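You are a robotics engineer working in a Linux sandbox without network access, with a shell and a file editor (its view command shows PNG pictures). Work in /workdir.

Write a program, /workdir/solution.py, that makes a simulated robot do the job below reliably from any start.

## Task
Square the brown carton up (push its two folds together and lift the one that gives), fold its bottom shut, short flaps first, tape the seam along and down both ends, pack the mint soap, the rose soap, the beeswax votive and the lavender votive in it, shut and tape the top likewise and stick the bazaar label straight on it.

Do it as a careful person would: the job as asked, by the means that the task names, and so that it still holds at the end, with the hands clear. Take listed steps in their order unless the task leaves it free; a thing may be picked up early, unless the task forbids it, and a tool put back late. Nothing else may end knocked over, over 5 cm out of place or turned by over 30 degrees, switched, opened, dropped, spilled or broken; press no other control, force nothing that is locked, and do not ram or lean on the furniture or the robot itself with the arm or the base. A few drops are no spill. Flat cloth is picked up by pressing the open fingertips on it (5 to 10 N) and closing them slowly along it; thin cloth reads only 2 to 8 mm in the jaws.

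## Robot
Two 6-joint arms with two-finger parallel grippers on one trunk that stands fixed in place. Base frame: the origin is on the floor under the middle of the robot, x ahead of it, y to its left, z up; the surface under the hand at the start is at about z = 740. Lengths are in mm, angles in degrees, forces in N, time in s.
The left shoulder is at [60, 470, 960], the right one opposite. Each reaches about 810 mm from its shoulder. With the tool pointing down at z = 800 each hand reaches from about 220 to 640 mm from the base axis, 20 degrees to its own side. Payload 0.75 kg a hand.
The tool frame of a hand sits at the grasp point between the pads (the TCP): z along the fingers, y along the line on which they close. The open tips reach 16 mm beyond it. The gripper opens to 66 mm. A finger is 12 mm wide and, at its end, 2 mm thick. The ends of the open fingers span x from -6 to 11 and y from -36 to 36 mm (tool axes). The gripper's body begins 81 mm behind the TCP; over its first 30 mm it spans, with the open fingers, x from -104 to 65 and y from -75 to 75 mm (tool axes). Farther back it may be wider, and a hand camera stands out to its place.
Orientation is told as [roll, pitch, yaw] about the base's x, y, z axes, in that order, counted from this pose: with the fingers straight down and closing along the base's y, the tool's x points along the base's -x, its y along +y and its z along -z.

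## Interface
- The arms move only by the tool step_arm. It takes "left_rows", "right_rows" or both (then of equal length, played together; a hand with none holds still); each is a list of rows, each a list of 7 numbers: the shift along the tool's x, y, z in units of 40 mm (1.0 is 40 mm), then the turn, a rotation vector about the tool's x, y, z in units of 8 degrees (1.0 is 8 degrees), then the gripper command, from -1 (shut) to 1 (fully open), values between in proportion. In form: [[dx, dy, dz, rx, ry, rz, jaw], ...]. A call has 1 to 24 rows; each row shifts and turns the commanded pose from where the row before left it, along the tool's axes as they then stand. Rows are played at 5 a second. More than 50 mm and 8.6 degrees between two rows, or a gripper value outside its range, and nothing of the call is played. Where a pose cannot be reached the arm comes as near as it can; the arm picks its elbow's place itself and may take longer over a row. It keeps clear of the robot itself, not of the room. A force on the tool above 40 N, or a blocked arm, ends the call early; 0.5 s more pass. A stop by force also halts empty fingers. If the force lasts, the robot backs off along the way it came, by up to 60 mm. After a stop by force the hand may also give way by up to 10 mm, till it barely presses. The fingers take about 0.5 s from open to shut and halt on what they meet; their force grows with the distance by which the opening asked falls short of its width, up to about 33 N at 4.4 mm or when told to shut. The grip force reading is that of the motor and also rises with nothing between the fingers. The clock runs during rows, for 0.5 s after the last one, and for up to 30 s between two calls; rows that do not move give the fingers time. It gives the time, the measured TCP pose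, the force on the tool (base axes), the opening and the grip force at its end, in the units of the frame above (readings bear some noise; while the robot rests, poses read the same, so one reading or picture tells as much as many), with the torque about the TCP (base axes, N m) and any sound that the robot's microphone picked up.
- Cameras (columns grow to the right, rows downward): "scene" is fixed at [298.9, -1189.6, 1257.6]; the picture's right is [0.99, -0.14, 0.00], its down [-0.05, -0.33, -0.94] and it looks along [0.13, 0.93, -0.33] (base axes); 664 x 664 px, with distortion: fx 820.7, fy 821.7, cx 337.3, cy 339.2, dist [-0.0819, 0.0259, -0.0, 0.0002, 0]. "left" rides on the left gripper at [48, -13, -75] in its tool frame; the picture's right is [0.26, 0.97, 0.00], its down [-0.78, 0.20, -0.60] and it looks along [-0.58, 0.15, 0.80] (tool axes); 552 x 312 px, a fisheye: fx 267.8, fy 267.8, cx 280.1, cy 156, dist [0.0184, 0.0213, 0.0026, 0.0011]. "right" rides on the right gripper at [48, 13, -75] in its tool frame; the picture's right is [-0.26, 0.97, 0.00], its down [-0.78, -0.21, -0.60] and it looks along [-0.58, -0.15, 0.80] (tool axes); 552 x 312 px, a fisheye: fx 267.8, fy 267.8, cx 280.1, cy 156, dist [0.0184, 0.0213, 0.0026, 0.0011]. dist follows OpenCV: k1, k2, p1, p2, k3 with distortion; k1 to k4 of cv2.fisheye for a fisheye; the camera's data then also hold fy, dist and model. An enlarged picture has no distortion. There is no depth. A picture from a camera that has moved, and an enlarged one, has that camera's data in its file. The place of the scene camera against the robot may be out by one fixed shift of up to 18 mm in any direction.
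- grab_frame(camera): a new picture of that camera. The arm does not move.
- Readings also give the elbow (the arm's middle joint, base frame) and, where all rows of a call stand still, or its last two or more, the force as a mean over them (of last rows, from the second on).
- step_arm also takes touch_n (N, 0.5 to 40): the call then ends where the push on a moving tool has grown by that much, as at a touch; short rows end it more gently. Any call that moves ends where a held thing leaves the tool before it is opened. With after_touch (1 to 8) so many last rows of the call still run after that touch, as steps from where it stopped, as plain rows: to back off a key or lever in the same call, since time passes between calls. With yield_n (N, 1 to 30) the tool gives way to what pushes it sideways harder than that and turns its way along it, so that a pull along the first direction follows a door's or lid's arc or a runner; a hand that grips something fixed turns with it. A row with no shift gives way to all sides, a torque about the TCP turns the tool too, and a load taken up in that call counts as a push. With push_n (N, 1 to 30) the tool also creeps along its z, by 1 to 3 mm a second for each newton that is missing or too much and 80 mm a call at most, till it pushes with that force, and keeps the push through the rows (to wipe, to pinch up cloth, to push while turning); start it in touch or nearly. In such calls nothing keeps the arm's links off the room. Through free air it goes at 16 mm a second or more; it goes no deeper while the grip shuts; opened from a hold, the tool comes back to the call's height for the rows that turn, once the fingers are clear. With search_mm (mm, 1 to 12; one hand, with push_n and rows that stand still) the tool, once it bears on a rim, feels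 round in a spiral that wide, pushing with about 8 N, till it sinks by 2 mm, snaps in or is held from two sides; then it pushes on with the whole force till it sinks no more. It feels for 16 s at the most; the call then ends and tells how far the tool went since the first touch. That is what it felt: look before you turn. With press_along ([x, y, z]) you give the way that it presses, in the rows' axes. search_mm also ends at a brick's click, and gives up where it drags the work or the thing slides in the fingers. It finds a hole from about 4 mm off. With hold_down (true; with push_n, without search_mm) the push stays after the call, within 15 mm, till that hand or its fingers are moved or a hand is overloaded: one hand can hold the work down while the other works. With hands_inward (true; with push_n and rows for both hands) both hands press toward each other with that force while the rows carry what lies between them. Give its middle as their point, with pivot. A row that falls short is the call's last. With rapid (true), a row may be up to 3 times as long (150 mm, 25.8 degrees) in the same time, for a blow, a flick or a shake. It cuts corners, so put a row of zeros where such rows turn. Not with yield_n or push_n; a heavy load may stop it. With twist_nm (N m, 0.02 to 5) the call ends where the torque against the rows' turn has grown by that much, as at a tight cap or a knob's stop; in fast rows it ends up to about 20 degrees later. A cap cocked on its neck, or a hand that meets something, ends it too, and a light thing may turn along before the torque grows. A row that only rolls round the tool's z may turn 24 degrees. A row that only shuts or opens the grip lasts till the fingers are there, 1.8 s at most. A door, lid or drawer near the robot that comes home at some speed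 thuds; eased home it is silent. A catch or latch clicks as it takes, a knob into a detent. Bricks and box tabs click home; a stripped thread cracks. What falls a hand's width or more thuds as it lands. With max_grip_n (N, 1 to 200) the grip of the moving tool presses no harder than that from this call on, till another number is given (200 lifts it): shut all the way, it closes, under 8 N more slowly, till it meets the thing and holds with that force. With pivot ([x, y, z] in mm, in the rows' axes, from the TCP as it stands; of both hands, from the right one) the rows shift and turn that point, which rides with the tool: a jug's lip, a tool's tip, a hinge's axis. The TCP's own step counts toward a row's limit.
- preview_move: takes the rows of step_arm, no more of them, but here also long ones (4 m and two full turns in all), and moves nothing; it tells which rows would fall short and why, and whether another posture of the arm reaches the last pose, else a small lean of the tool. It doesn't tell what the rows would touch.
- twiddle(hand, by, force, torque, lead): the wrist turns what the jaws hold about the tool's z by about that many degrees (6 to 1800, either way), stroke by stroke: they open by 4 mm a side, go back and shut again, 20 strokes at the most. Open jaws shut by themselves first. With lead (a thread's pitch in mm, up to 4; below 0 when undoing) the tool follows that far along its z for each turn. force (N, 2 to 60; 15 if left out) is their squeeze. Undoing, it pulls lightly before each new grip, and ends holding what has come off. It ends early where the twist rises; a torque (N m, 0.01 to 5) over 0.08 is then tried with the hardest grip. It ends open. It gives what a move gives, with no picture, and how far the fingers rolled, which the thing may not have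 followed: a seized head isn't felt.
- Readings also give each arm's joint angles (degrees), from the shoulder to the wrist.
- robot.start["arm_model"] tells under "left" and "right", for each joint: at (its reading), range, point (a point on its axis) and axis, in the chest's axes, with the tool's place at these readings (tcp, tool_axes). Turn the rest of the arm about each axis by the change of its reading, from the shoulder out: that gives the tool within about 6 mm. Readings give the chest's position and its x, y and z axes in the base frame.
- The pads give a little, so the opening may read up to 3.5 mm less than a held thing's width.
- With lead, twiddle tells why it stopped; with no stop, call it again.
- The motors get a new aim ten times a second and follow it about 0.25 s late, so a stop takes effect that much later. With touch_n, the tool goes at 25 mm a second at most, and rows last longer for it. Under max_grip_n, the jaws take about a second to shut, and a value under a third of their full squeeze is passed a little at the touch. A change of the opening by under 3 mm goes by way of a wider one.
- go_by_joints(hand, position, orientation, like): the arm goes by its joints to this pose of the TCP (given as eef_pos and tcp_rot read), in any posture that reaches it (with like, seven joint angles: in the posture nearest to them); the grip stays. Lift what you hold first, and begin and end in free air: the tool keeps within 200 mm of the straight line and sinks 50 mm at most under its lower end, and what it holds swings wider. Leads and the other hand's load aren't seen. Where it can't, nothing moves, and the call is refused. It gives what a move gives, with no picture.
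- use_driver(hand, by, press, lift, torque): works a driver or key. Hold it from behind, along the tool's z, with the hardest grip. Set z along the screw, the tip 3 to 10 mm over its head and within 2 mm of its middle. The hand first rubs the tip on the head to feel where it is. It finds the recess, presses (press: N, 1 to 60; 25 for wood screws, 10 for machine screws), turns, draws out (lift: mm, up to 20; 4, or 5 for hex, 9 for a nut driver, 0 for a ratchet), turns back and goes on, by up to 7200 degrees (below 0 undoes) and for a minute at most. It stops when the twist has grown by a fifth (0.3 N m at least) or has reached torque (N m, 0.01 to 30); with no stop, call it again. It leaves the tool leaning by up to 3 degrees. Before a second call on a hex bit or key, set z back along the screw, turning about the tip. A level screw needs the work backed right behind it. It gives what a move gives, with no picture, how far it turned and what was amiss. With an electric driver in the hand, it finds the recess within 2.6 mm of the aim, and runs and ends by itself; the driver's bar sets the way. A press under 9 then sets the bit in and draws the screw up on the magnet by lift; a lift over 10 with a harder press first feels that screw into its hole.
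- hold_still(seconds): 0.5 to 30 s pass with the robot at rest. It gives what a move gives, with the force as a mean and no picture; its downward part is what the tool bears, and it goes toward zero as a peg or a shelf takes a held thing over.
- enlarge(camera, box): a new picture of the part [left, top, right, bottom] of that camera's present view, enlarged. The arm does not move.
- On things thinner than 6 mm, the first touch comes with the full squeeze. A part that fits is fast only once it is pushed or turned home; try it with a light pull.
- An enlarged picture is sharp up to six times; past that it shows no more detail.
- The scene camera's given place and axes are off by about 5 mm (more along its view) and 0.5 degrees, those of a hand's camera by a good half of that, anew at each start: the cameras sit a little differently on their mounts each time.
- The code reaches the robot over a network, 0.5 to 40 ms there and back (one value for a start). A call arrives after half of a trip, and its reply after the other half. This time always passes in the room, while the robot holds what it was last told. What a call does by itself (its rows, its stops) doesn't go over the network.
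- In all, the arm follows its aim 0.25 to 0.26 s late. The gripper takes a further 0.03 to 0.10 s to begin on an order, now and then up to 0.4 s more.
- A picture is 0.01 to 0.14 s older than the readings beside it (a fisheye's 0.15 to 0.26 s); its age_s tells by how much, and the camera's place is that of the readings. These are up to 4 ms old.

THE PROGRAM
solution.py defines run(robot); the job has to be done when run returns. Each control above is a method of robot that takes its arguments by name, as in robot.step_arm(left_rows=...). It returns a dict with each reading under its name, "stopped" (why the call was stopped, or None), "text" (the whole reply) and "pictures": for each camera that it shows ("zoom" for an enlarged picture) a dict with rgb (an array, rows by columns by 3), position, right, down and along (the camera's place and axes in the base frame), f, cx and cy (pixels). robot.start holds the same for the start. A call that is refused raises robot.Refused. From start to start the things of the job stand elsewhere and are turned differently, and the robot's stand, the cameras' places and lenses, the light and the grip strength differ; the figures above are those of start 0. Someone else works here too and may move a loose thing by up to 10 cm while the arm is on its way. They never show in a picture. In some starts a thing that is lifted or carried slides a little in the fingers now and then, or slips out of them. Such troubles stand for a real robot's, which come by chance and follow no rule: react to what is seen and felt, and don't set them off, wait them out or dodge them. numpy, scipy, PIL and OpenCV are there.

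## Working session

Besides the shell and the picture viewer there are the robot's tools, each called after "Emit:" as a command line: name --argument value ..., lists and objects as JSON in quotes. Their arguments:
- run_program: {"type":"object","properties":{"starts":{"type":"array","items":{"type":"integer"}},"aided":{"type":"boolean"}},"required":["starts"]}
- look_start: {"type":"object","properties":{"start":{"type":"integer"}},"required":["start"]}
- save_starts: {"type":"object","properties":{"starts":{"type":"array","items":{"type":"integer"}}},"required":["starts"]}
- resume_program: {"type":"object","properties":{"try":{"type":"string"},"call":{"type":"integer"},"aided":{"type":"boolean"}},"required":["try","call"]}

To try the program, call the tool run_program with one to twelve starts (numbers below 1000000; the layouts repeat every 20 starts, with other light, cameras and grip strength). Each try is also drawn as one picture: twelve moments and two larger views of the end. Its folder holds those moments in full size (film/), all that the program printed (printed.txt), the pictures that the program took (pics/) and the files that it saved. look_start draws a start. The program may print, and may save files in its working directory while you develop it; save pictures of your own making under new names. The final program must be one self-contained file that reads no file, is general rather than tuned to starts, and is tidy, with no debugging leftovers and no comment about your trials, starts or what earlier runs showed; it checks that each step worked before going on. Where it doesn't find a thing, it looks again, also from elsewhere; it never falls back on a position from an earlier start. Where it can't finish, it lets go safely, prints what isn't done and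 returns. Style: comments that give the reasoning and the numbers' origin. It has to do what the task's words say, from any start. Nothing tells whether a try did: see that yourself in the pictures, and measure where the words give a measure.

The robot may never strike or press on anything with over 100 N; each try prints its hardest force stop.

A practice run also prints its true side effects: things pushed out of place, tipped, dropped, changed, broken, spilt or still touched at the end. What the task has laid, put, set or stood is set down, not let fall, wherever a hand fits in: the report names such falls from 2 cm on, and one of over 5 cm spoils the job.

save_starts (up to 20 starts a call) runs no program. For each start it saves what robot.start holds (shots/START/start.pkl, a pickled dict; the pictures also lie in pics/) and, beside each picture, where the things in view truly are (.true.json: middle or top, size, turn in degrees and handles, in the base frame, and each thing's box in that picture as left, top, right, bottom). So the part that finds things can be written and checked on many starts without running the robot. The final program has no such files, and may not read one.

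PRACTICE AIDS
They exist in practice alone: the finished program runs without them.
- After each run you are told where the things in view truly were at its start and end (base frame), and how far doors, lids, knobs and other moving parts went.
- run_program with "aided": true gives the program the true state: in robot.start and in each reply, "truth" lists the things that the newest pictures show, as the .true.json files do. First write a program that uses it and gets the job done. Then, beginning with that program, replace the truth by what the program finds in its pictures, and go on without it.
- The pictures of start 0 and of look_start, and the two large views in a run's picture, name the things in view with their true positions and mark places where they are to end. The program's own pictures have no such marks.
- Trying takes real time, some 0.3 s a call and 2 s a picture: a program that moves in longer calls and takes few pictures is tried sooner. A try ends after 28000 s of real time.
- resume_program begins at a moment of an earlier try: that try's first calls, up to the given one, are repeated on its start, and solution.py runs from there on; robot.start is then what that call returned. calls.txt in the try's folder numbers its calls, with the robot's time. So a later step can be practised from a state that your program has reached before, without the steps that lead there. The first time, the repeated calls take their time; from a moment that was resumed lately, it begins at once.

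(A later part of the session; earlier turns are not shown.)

View /workdir/pics/m0.png

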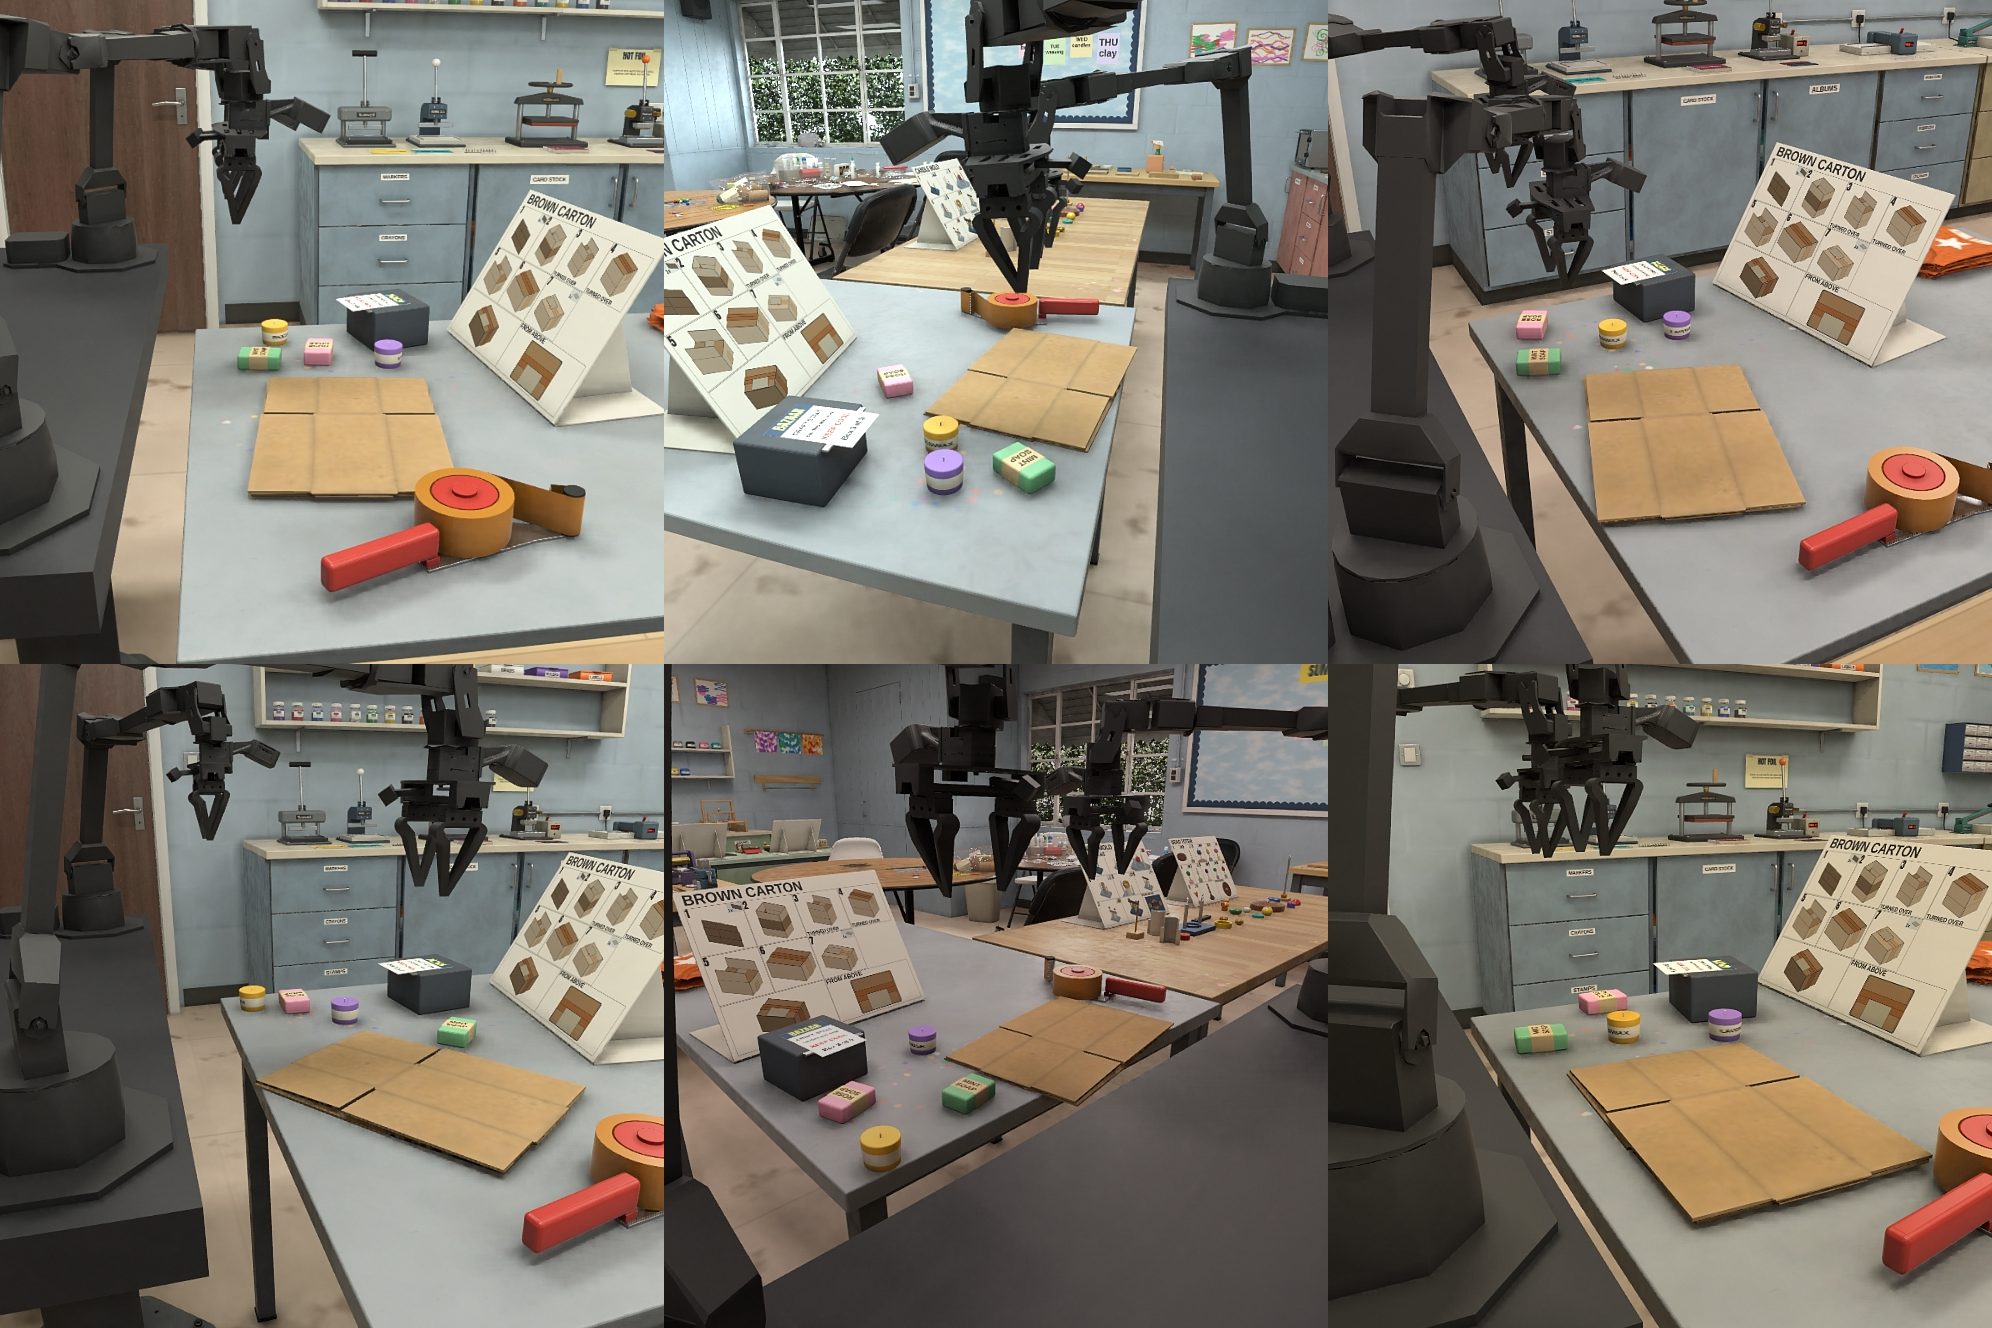

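View /workdir/pics/m6.png

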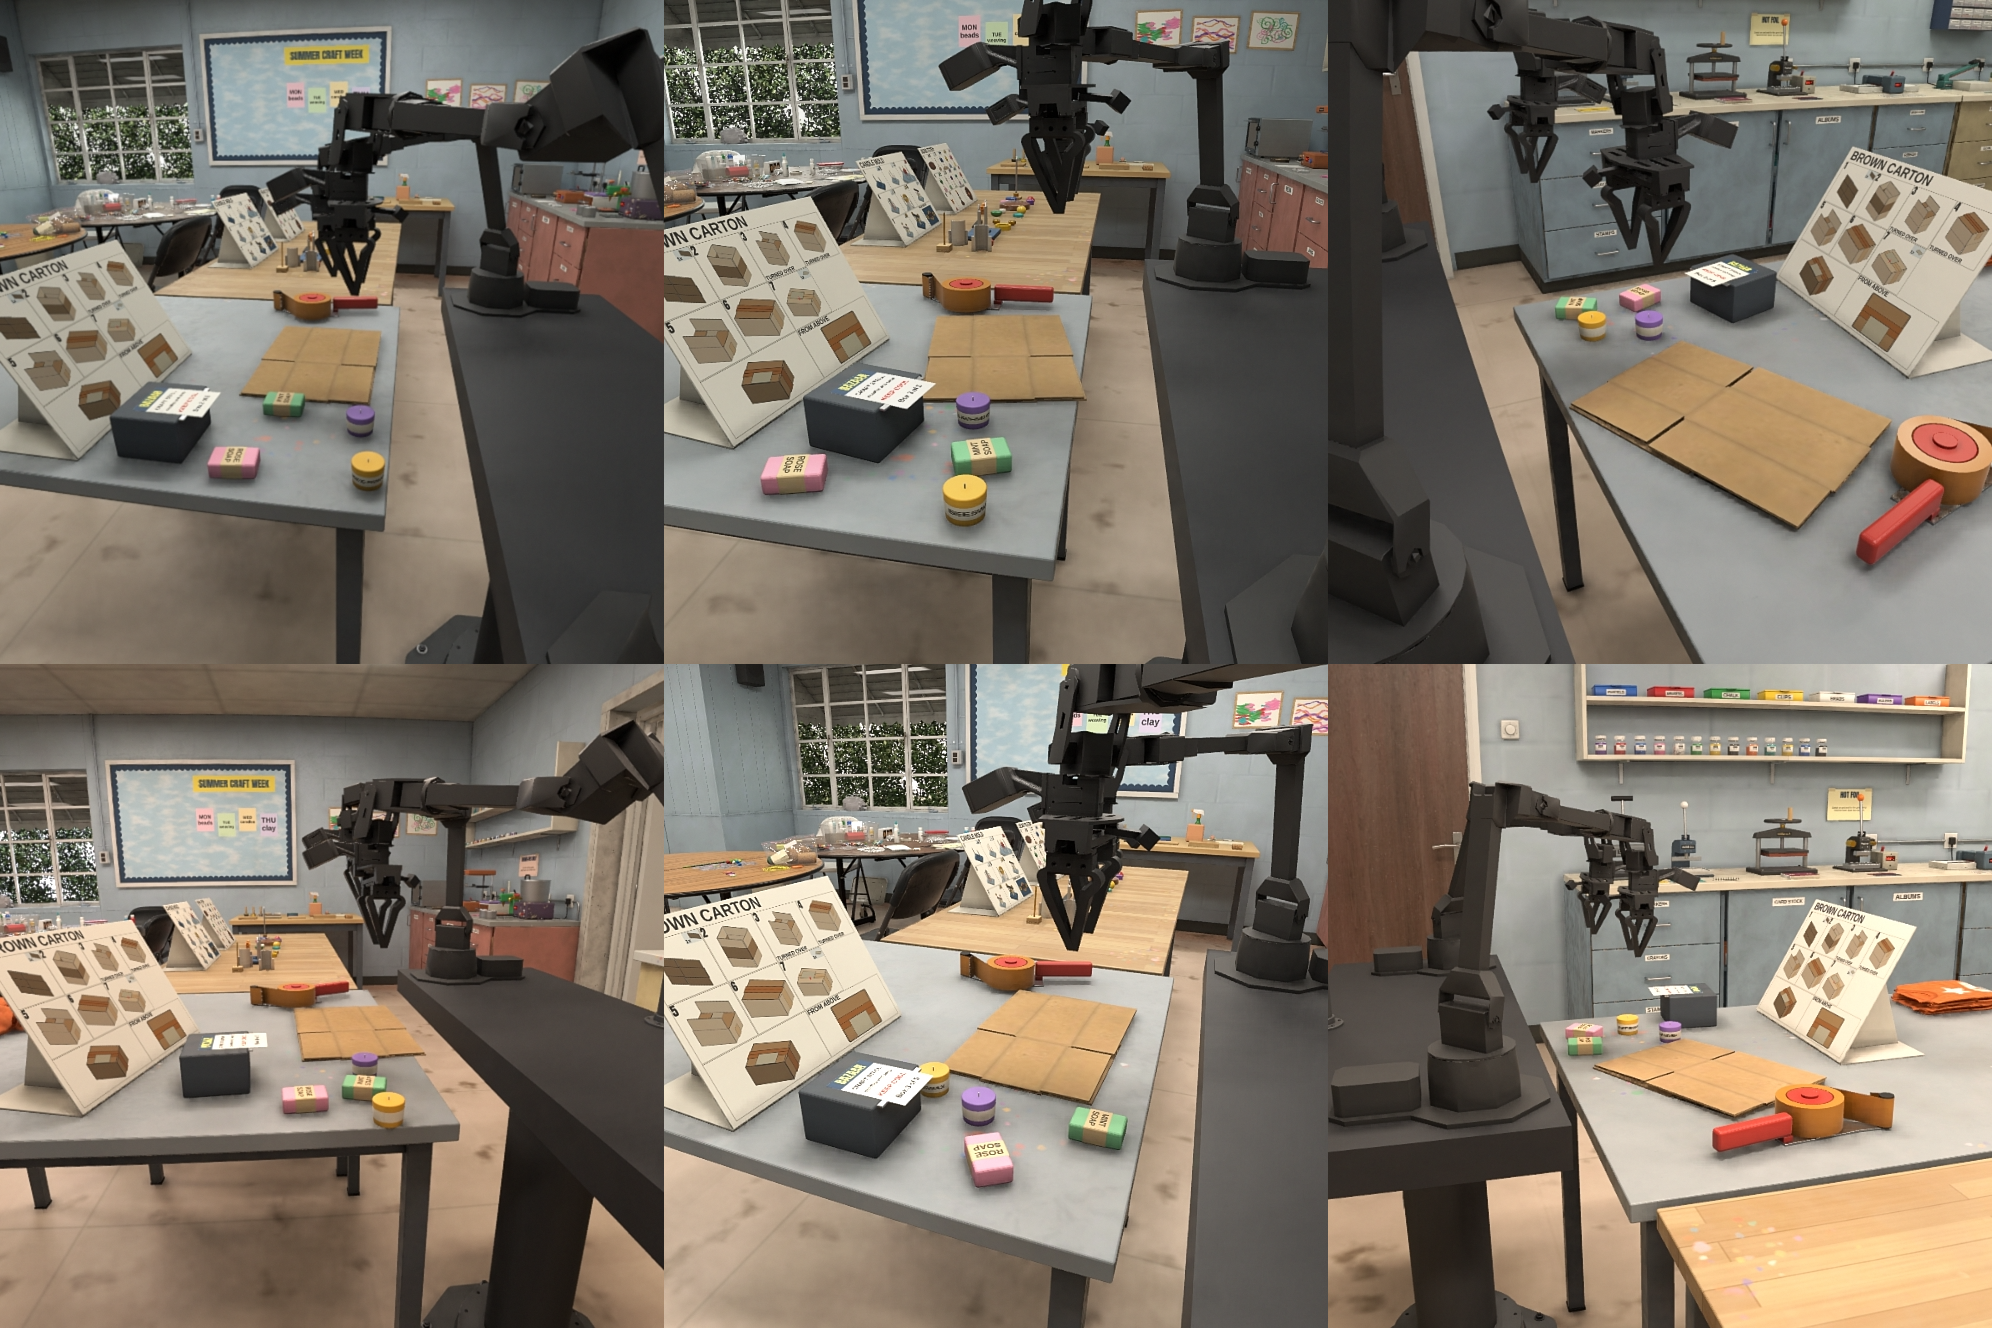

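View /workdir/pics/m12.png

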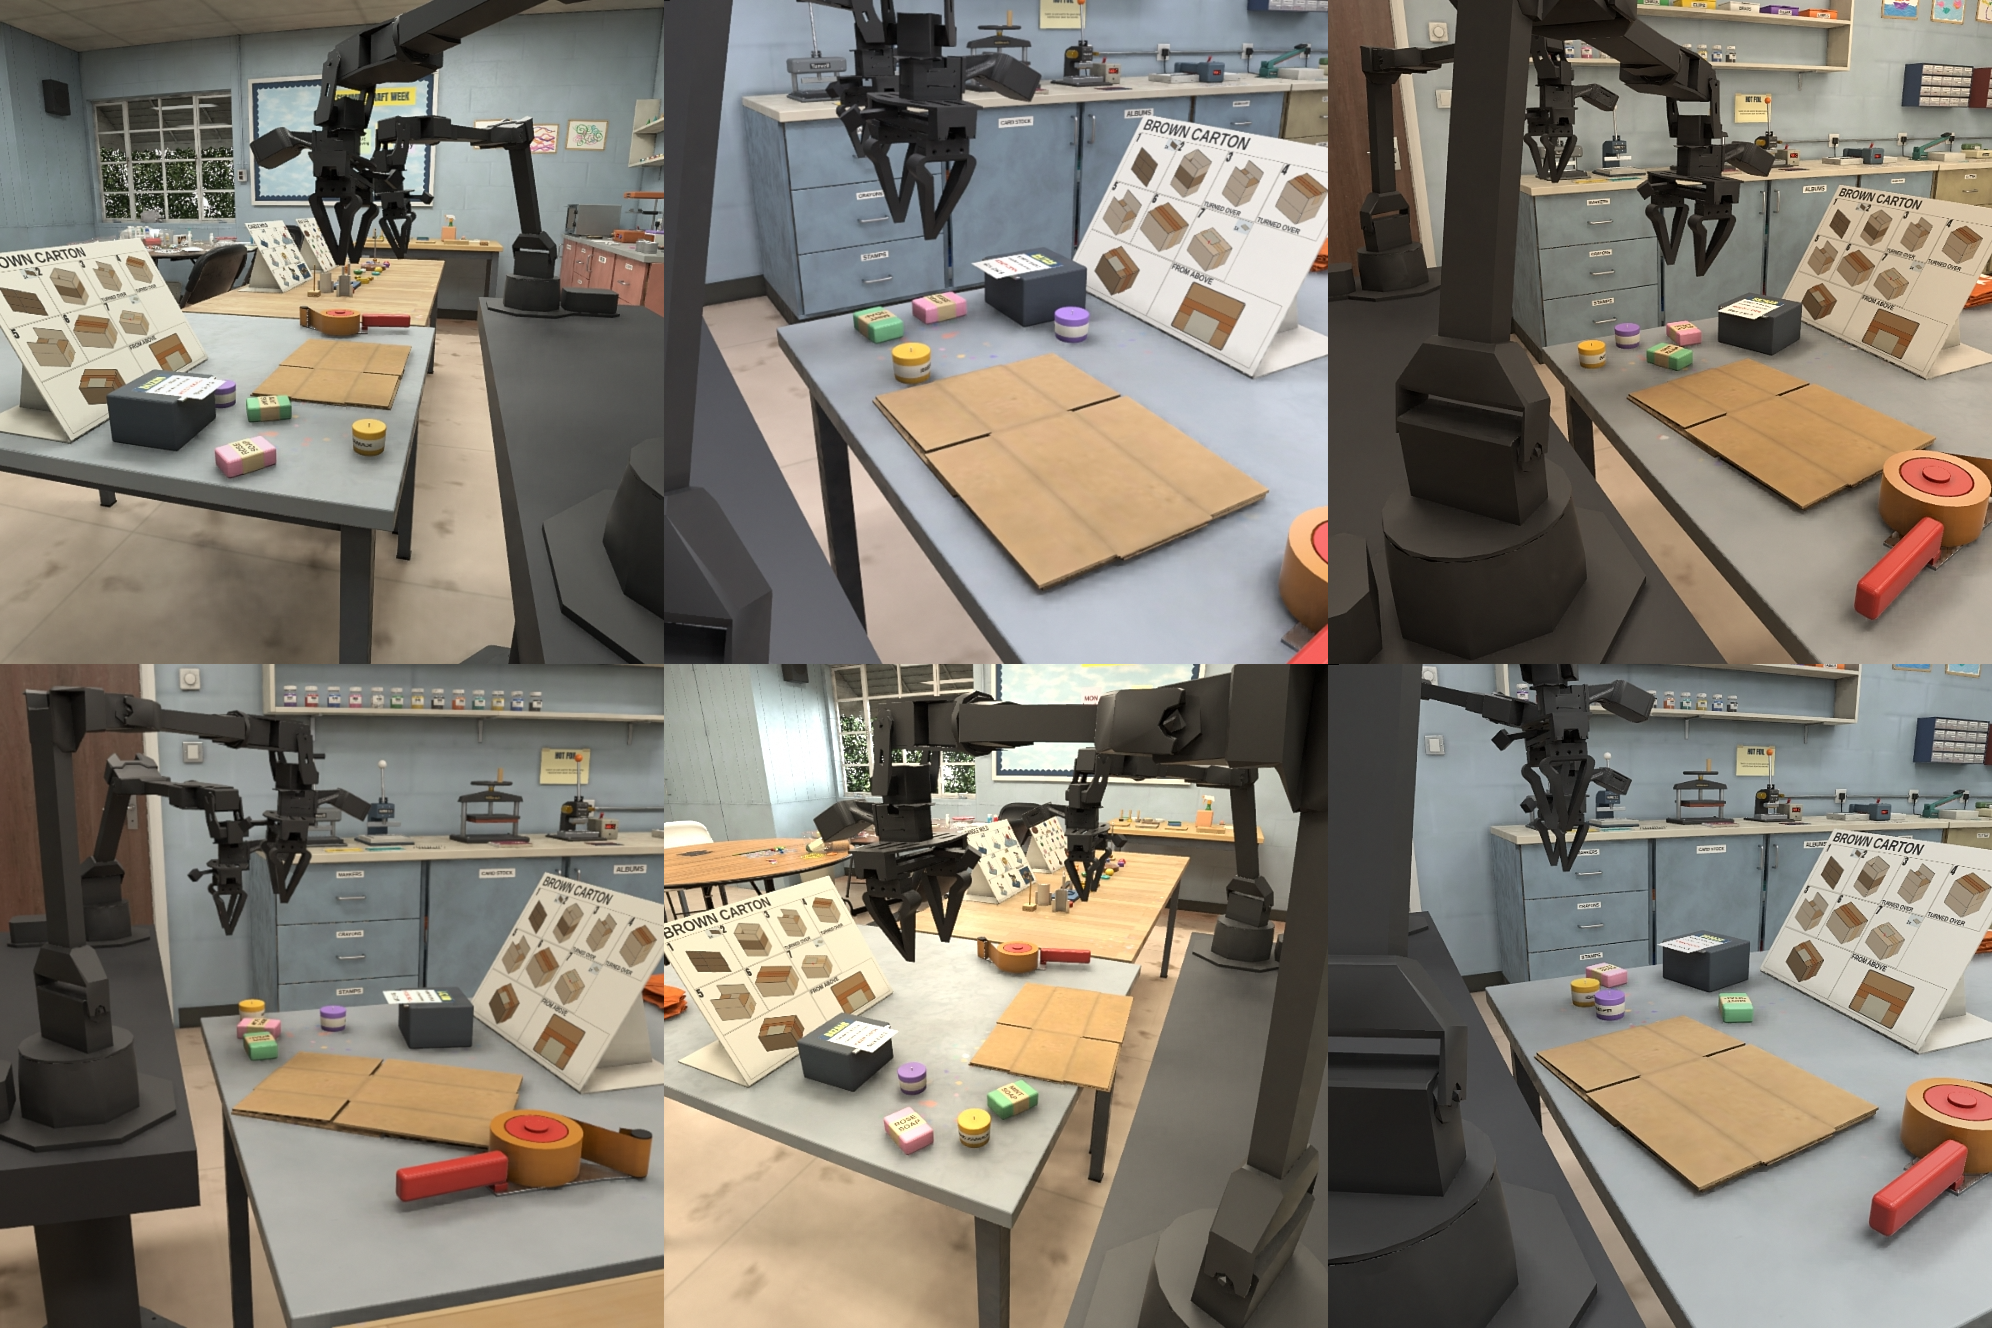

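```bash
cd /workdir; cat > solution.py <<'EOF'
import numpy as np, pickle, json
from PIL import Image
from scipy.spatial.transform import Rotation as Rot
R0=np.diag([-1.,1,-1])
def rot(rpy): return Rot.from_euler('xyz',rpy,degrees=True).as_matrix()@R0
def run(robot):
    print(robot.start.keys())
    print(json.dumps(robot.start.get('truth')))
    print([m for m in dir(robot) if not m.startswith('_')])
    for box in [[440,180,664,430],[310,440,600,620],[150,30,350,230],[230,360,460,510],[325,270,445,370],[510,470,600,560]]:
        r=robot.enlarge(camera='scene',box=box)
        print(r['text']); print(r['pictures']['zoom']['rgb'].shape)
    r=robot.go_by_joints(hand='right',position=[380,-520,930],orientation=[0,0,0])
    print(r['text'])
    r=robot.grab_frame(camera='right'); print(r['text']); print(json.dumps(r.get('truth')))
    r=robot.enlarge(camera='right',box=[150,0,450,312])
    r=robot.step_arm(right_rows=[[0,0,0,0,0,0,1]])
    print(r['text']); print(r.keys(), r['pictures'].keys())
    r=robot.preview_move(right_rows=[[0,0,0,0,10,0,1]])
    print(r['text']); print(r.keys())
    r=robot.hold_still(seconds=0.5)
    print(r['text']); print(r.keys())
EOF
```

```text
(no output)
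```

Emit:
run_program --starts '[0]' --aided true

```text
start 0: the program ran to its end; ended at 4 s after 12 calls; force stops 0; side effects: none; picture: runs/002_start0/film.png
truly, at the start (base frame, mm): mint soap middle [352.0, 87.0, 753.0], turned 80.0 degrees; brown carton inside top [429.0, -99.0, 818.0], turned -97.0 degrees; rose soap middle [454.0, 107.0, 753.0], turned 168.0 degrees; beeswax votive middle [385.0, 200.0, 758.0], turned 64.0 degrees; lavender votive middle [567.0, 69.0, 758.0], turned 111.0 degrees; bazaar label middle [561.0, 187.0, 815.0], turned -75.0 degrees; brown carton back bottom flap middle [366.0, -242.0, 751.0], turned to 0.0 degrees (shut 90.0, open 0.0); brown carton front bottom flap middle [385.0, -93.0, 742.0], turned to 0.0 degrees (shut 90.0, open 0.0); brown carton left bottom flap middle [393.0, -59.0, 748.0], turned to 0.0 degrees (shut 90.0, open 0.0); brown carton right bottom flap middle [365.0, -277.0, 744.0], turned to -0.0 degrees (shut 90.0, open 0.0); brown carton back wall middle [454.0, -253.0, 751.0], turned to 178.0 degrees (shut 90.0, open 0.0); brown carton left wall middle [477.0, -70.0, 748.0], turned to 2.0 degrees (shut 90.0, open 0.0); brown carton right wall middle [449.0, -288.0, 744.0], turned to 2.0 degrees (shut 90.0, open 0.0); label feeder middle [586.0, 194.0, 777.0], turned -75.0 degrees; brown carton back top flap middle [542.0, -265.0, 751.0], turned to 0.0 degrees (shut 90.0, open 0.0); brown carton left top flap middle [562.0, -81.0, 748.0], turned to 0.0 degrees (shut 90.0, open 0.0)
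truly, at the end (base frame, mm): mint soap middle [352.0, 87.0, 753.0], turned 80.0 degrees; rose soap middle [454.0, 107.0, 753.0], turned 168.0 degrees; beeswax votive middle [385.0, 200.0, 758.0], turned 64.0 degrees; lavender votive middle [567.0, 69.0, 758.0], turned 111.0 degrees; bazaar label middle [561.0, 187.0, 815.0], turned -75.0 degrees; red tape gun middle [516.0, -468.0, 769.0], turned 22.0 degrees; brown carton right wall middle [449.0, -288.0, 744.0], turned to 2.0 degrees (shut 90.0, open 0.0); brown carton right bottom flap middle [365.0, -277.0, 744.0], turned to -0.0 degrees (shut 90.0, open 0.0); brown carton right top flap middle [533.0, -299.0, 744.0], turned to -0.0 degrees (shut 90.0, open 0.0); brown carton back wall middle [454.0, -253.0, 751.0], turned to 178.0 degrees (shut 90.0, open 0.0); brown carton back bottom flap middle [366.0, -242.0, 751.0], turned to 0.0 degrees (shut 90.0, open 0.0); brown carton back top flap middle [542.0, -265.0, 751.0], turned to 0.0 degrees (shut 90.0, open 0.0); brown carton left bottom flap middle [393.0, -59.0, 748.0], turned to 0.0 degrees (shut 90.0, open 0.0); label feeder middle [586.0, 194.0, 777.0], turned -75.0 degrees; brown carton front bottom flap middle [385.0, -93.0, 742.0], turned to 0.0 degrees (shut 90.0, open 0.0); brown carton left wall middle [477.0, -70.0, 748.0], turned to 2.0 degrees (shut 90.0, open 0.0)
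truly, parts that move: brown carton back bottom flap turns from 90 (shut) to 0 (open) degrees: 0 at the start, 0 to 0 on the way, 0 at the end; brown carton front bottom flap turns from 90 (shut) to 0 (open) degrees: 0 at the start, 0 to 0 on the way, 0 at the end; brown carton left bottom flap turns from 90 (shut) to 0 (open) degrees: 0 at the start, 0 to 0 on the way, 0 at the end; brown carton right bottom flap turns from 90 (shut) to 0 (open) degrees: -0 at the start, -0 to -0 on the way, -0 at the end; brown carton back wall turns from 90 (shut) to 0 (open) degrees: 178 at the start, 178 to 178 on the way, 178 at the end; brown carton left wall turns from 90 (shut) to 0 (open) degrees: 2 at the start, 2 to 2 on the way, 2 at the end; brown carton right wall turns from 90 (shut) to 0 (open) degrees: 2 at the start, 2 to 2 on the way, 2 at the end; brown carton back top flap turns from 90 (shut) to 0 (open) degrees: 0 at the start, 0 to 0 on the way, 0 at the end
 87.1, 50.4]
left_elbow: [128.0, 390.0, 1247.0]
right_eef_pos: [378.6, -518.8, 922.7]
right_tcp_rot: [0.2, 1.5, 0.1]
right_wrist_force: [8.0, -0.8, -0.3]
right_mean force: [8.38, -0.69, -0.56]
right_torque: [0.08, 0.22, -0.01]
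right_opening: 66.1
right_gripper_force: 0.0
right_joint angles: [-8.7, 0.2, 0.0, 117.0, 0.0, 64.2, -8.8]
right_elbow: [120.3, -477.3, 1260.0]
right joints allow a turn about the tool's z of: [180.0, -160.0]
chest position: [0.1, -0.0, 960.0]
chest axes: [[1.0, 0.0, 0.0], [0.0, 1.0, 0.0], [0.0, 0.0, 1.0]]
dict_keys(['stopped', 'text', 't', 'left_eef_pos', 'left_tcp_rot', 'left_wrist_force', 'left_mean force', 'left_torque', 'left_opening', 'left_gripper_force', 'left_joint angles', 'left_elbow', 'right_eef_pos', 'right_tcp_rot', 'right_wrist_force', 'right_mean force', 'right_torque', 'right_opening', 'right_gripper_force', 'right_joint angles', 'right_elbow', "right joints allow a turn about the tool's z of", 'chest position', 'chest axes', 'truth', 'pictures']) dict_keys([])
right hand would fall short: row 1 (row 1: joint 5 at its end (1 is at the shoulder); short by 2.0 mm and 16.0 degrees; no clear posture reaches the last pose from here; it does with the tool turned by [4.0, -21.0, -21.0] degrees about the base axes)
dict_keys(['stopped', 'text', 'right hand would fall short', 'truth', 'pictures'])
t: 4.3
left_eef_pos: [315.1, 159.7, 1028.3]
left_tcp_rot: [0.5, 0.5, -0.1]
left_wrist_force: [1.8, -0.9, 1.2]
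left_mean force: [1.64, -1.95, 1.29]
left_torque: [0.14, 0.09, 0.0]
left_opening: 66.0
left_gripper_force: 0.1
left_joint angles: [50.6, 8.8, 0.0, 84.9, 0.1, 87.1, 50.4]
left_elbow: [128.0, 390.0, 1247.0]
right_eef_pos: [378.5, -518.8, 922.7]
right_tcp_rot: [0.2, 1.4, 0.1]
right_wrist_force: [8.2, -1.4, -0.7]
right_mean force: [8.01, -0.68, -0.85]
right_torque: [0.09, 0.2, -0.04]
right_opening: 66.1
right_gripper_force: 0.1
right_joint angles: [-8.7, 0.2, 0.0, 117.1, 0.0, 64.2, -8.8]
right_elbow: [120.3, -477.3, 1260.0]
chest position: [0.1, -0.0, 960.0]
chest axes: [[1.0, 0.0, 0.0], [0.0, 1.0, 0.0], [0.0, 0.0, 1.0]]
dict_keys(['stopped', 'text', 't', 'left_eef_pos', 'left_tcp_rot', 'left_wrist_force', 'left_mean force', 'left_torque', 'left_opening', 'left_gripper_force', 'left_joint angles', 'left_elbow', 'right_eef_pos', 'right_tcp_rot', 'right_wrist_force', 'right_mean force', 'right_torque', 'right_opening', 'right_gripper_force', 'right_joint angles', 'right_elbow', 'chest position', 'chest axes', 'truth', 'pictures'])
```

```bash
cd /workdir; ls -R runs/002_start0 | head -60; cat runs/002_start0/calls.txt; head -c 1200 runs/002_start0/printed.txt; grep -o '{"name": "red tape[^}]*}' runs/002_start0/printed.txt; sed -n 3,8p runs/002_start0/printed.txt | cut -c1-400
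```

```text
runs/002_start0:
calls.txt
film
film.png
pics
printed.txt
solution.py

runs/002_start0/film:
00_0s.png
01_0s.png
02_0s.png
03_0s.png
04_0s.png
05_0s.png
06_4s.png
07_4s.png
08_4s.png
09_4s.png
10_4s.png
11_4s.png

runs/002_start0/pics:
000_left.json
000_left.png
000_right.json
000_right.png
000_scene.json
000_scene.png
001_zoom.json
001_zoom.png
002_zoom.json
002_zoom.png
003_zoom.json
003_zoom.png
004_zoom.json
004_zoom.png
005_zoom.json
005_zoom.png
006_zoom.json
006_zoom.png
008_right.json
008_right.png
009_zoom.json
009_zoom.png
1 0.2 s enlarge
2 0.2 s enlarge
3 0.3 s enlarge
4 0.4 s enlarge
5 0.4 s enlarge
6 0.5 s enlarge
7 2.4 s go_by_joints
8 2.4 s grab_frame
9 2.5 s enlarge
10 3.2 s step_arm
11 3.3 s preview_move
12 4.3 s hold_still
dict_keys(['stopped', 'text', 't', 'left_eef_pos', 'left_tcp_rot', 'left_wrist_force', 'left_torque', 'left_opening', 'left_gripper_force', 'left_joint angles', 'left_elbow', 'right_eef_pos', 'right_tcp_rot', 'right_wrist_force', 'right_torque', 'right_opening', 'right_gripper_force', 'right_joint angles', 'right_elbow', 'chest position', 'chest axes', 'truth', 'pictures', 'arm_model'])
[{"name": "mint soap", "centre": [352.0, 87.0, 753.0], "size": [46.0, 70.0, 26.0], "yaw": 80.0, "tilt": 0, "foot_top_z": [740.0, 766.0]}, {"name": "brown carton inside", "top": [429.0, -99.0, 818.0], "size": [208.0, 138.0], "yaw": -97.0}, {"name": "rose soap", "centre": [454.0, 107.0, 753.0], "size": [46.0, 70.0, 26.0], "yaw": 168.0, "tilt": 0, "foot_top_z": [740.0, 766.0]}, {"name": "beeswax votive", "centre": [385.0, 200.0, 758.0], "size": [48.0, 48.0, 36.0], "yaw": 64.0, "tilt": 0, "foot_top_z": [740.0, 776.0]}, {"name": "lavender votive", "centre": [567.0, 69.0, 758.0], "size": [48.0, 48.0, 36.0], "yaw": 111.0, "tilt": 0, "foot_top_z":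 [740.0, 776.0]}, {"name": "bazaar label", "centre": [561.0, 187.0, 815.0], "size": [76.0, 114.0, 0.0], "yaw": -75.0, "tilt": 0, "foot_top_z": [814.0, 816.0]}, {"n{"name": "red tape gun", "centre": [516.0, -468.0, 769.0], "size": [307.0, 125.0, 58.0], "yaw": 22.0, "tilt": 0, "foot_top_z": [740.0, 798.0], "handles": [[436.0, -519.0, 769.0]]}
['Refused', 'start']
2.62 times; it has an f, cx and cy of its own
(664, 664, 3)
2.25 times; it has an f, cx and cy of its own
(664, 664, 3)
3.25 times; it has an f, cx and cy of its own
```

```bash
cd /workdir; cat > mont.py <<'EOF'
import sys
from PIL import Image, ImageDraw
# usage: mont.py out cols cellw files...
out,cols,cw=sys.argv[1],int(sys.argv[2]),int(sys.argv[3]); fs=sys.argv[4:]
ims=[]
for f in fs:
    im=Image.open(f).convert('RGB'); im=im.resize((cw,int(im.height*cw/im.width)),Image.LANCZOS)
    ImageDraw.Draw(im).text((3,3),f.split('/')[-1][:-4],fill=(255,255,0)); ims.append(im)
rows=[ims[i:i+cols] for i in range(0,len(ims),cols)]
H=sum(max(i.height for i in r) for r in rows)
W=Image.new('RGB',(cw*cols,H)); y=0
for r in rows:
    for k,i in enumerate(r): W.paste(i,(k*cw,y))
    y+=max(i.height for i in r)
W.save(out)
EOF
python3 mont.py pics/a.png 3 664 runs/002_start0/pics/00[1-6]_zoom.png; python3 mont.py pics/b.png 2 800 runs/002_start0/pics/008_right.png runs/002_start0/pics/009_zoom.png
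```

```text
(no output)
```

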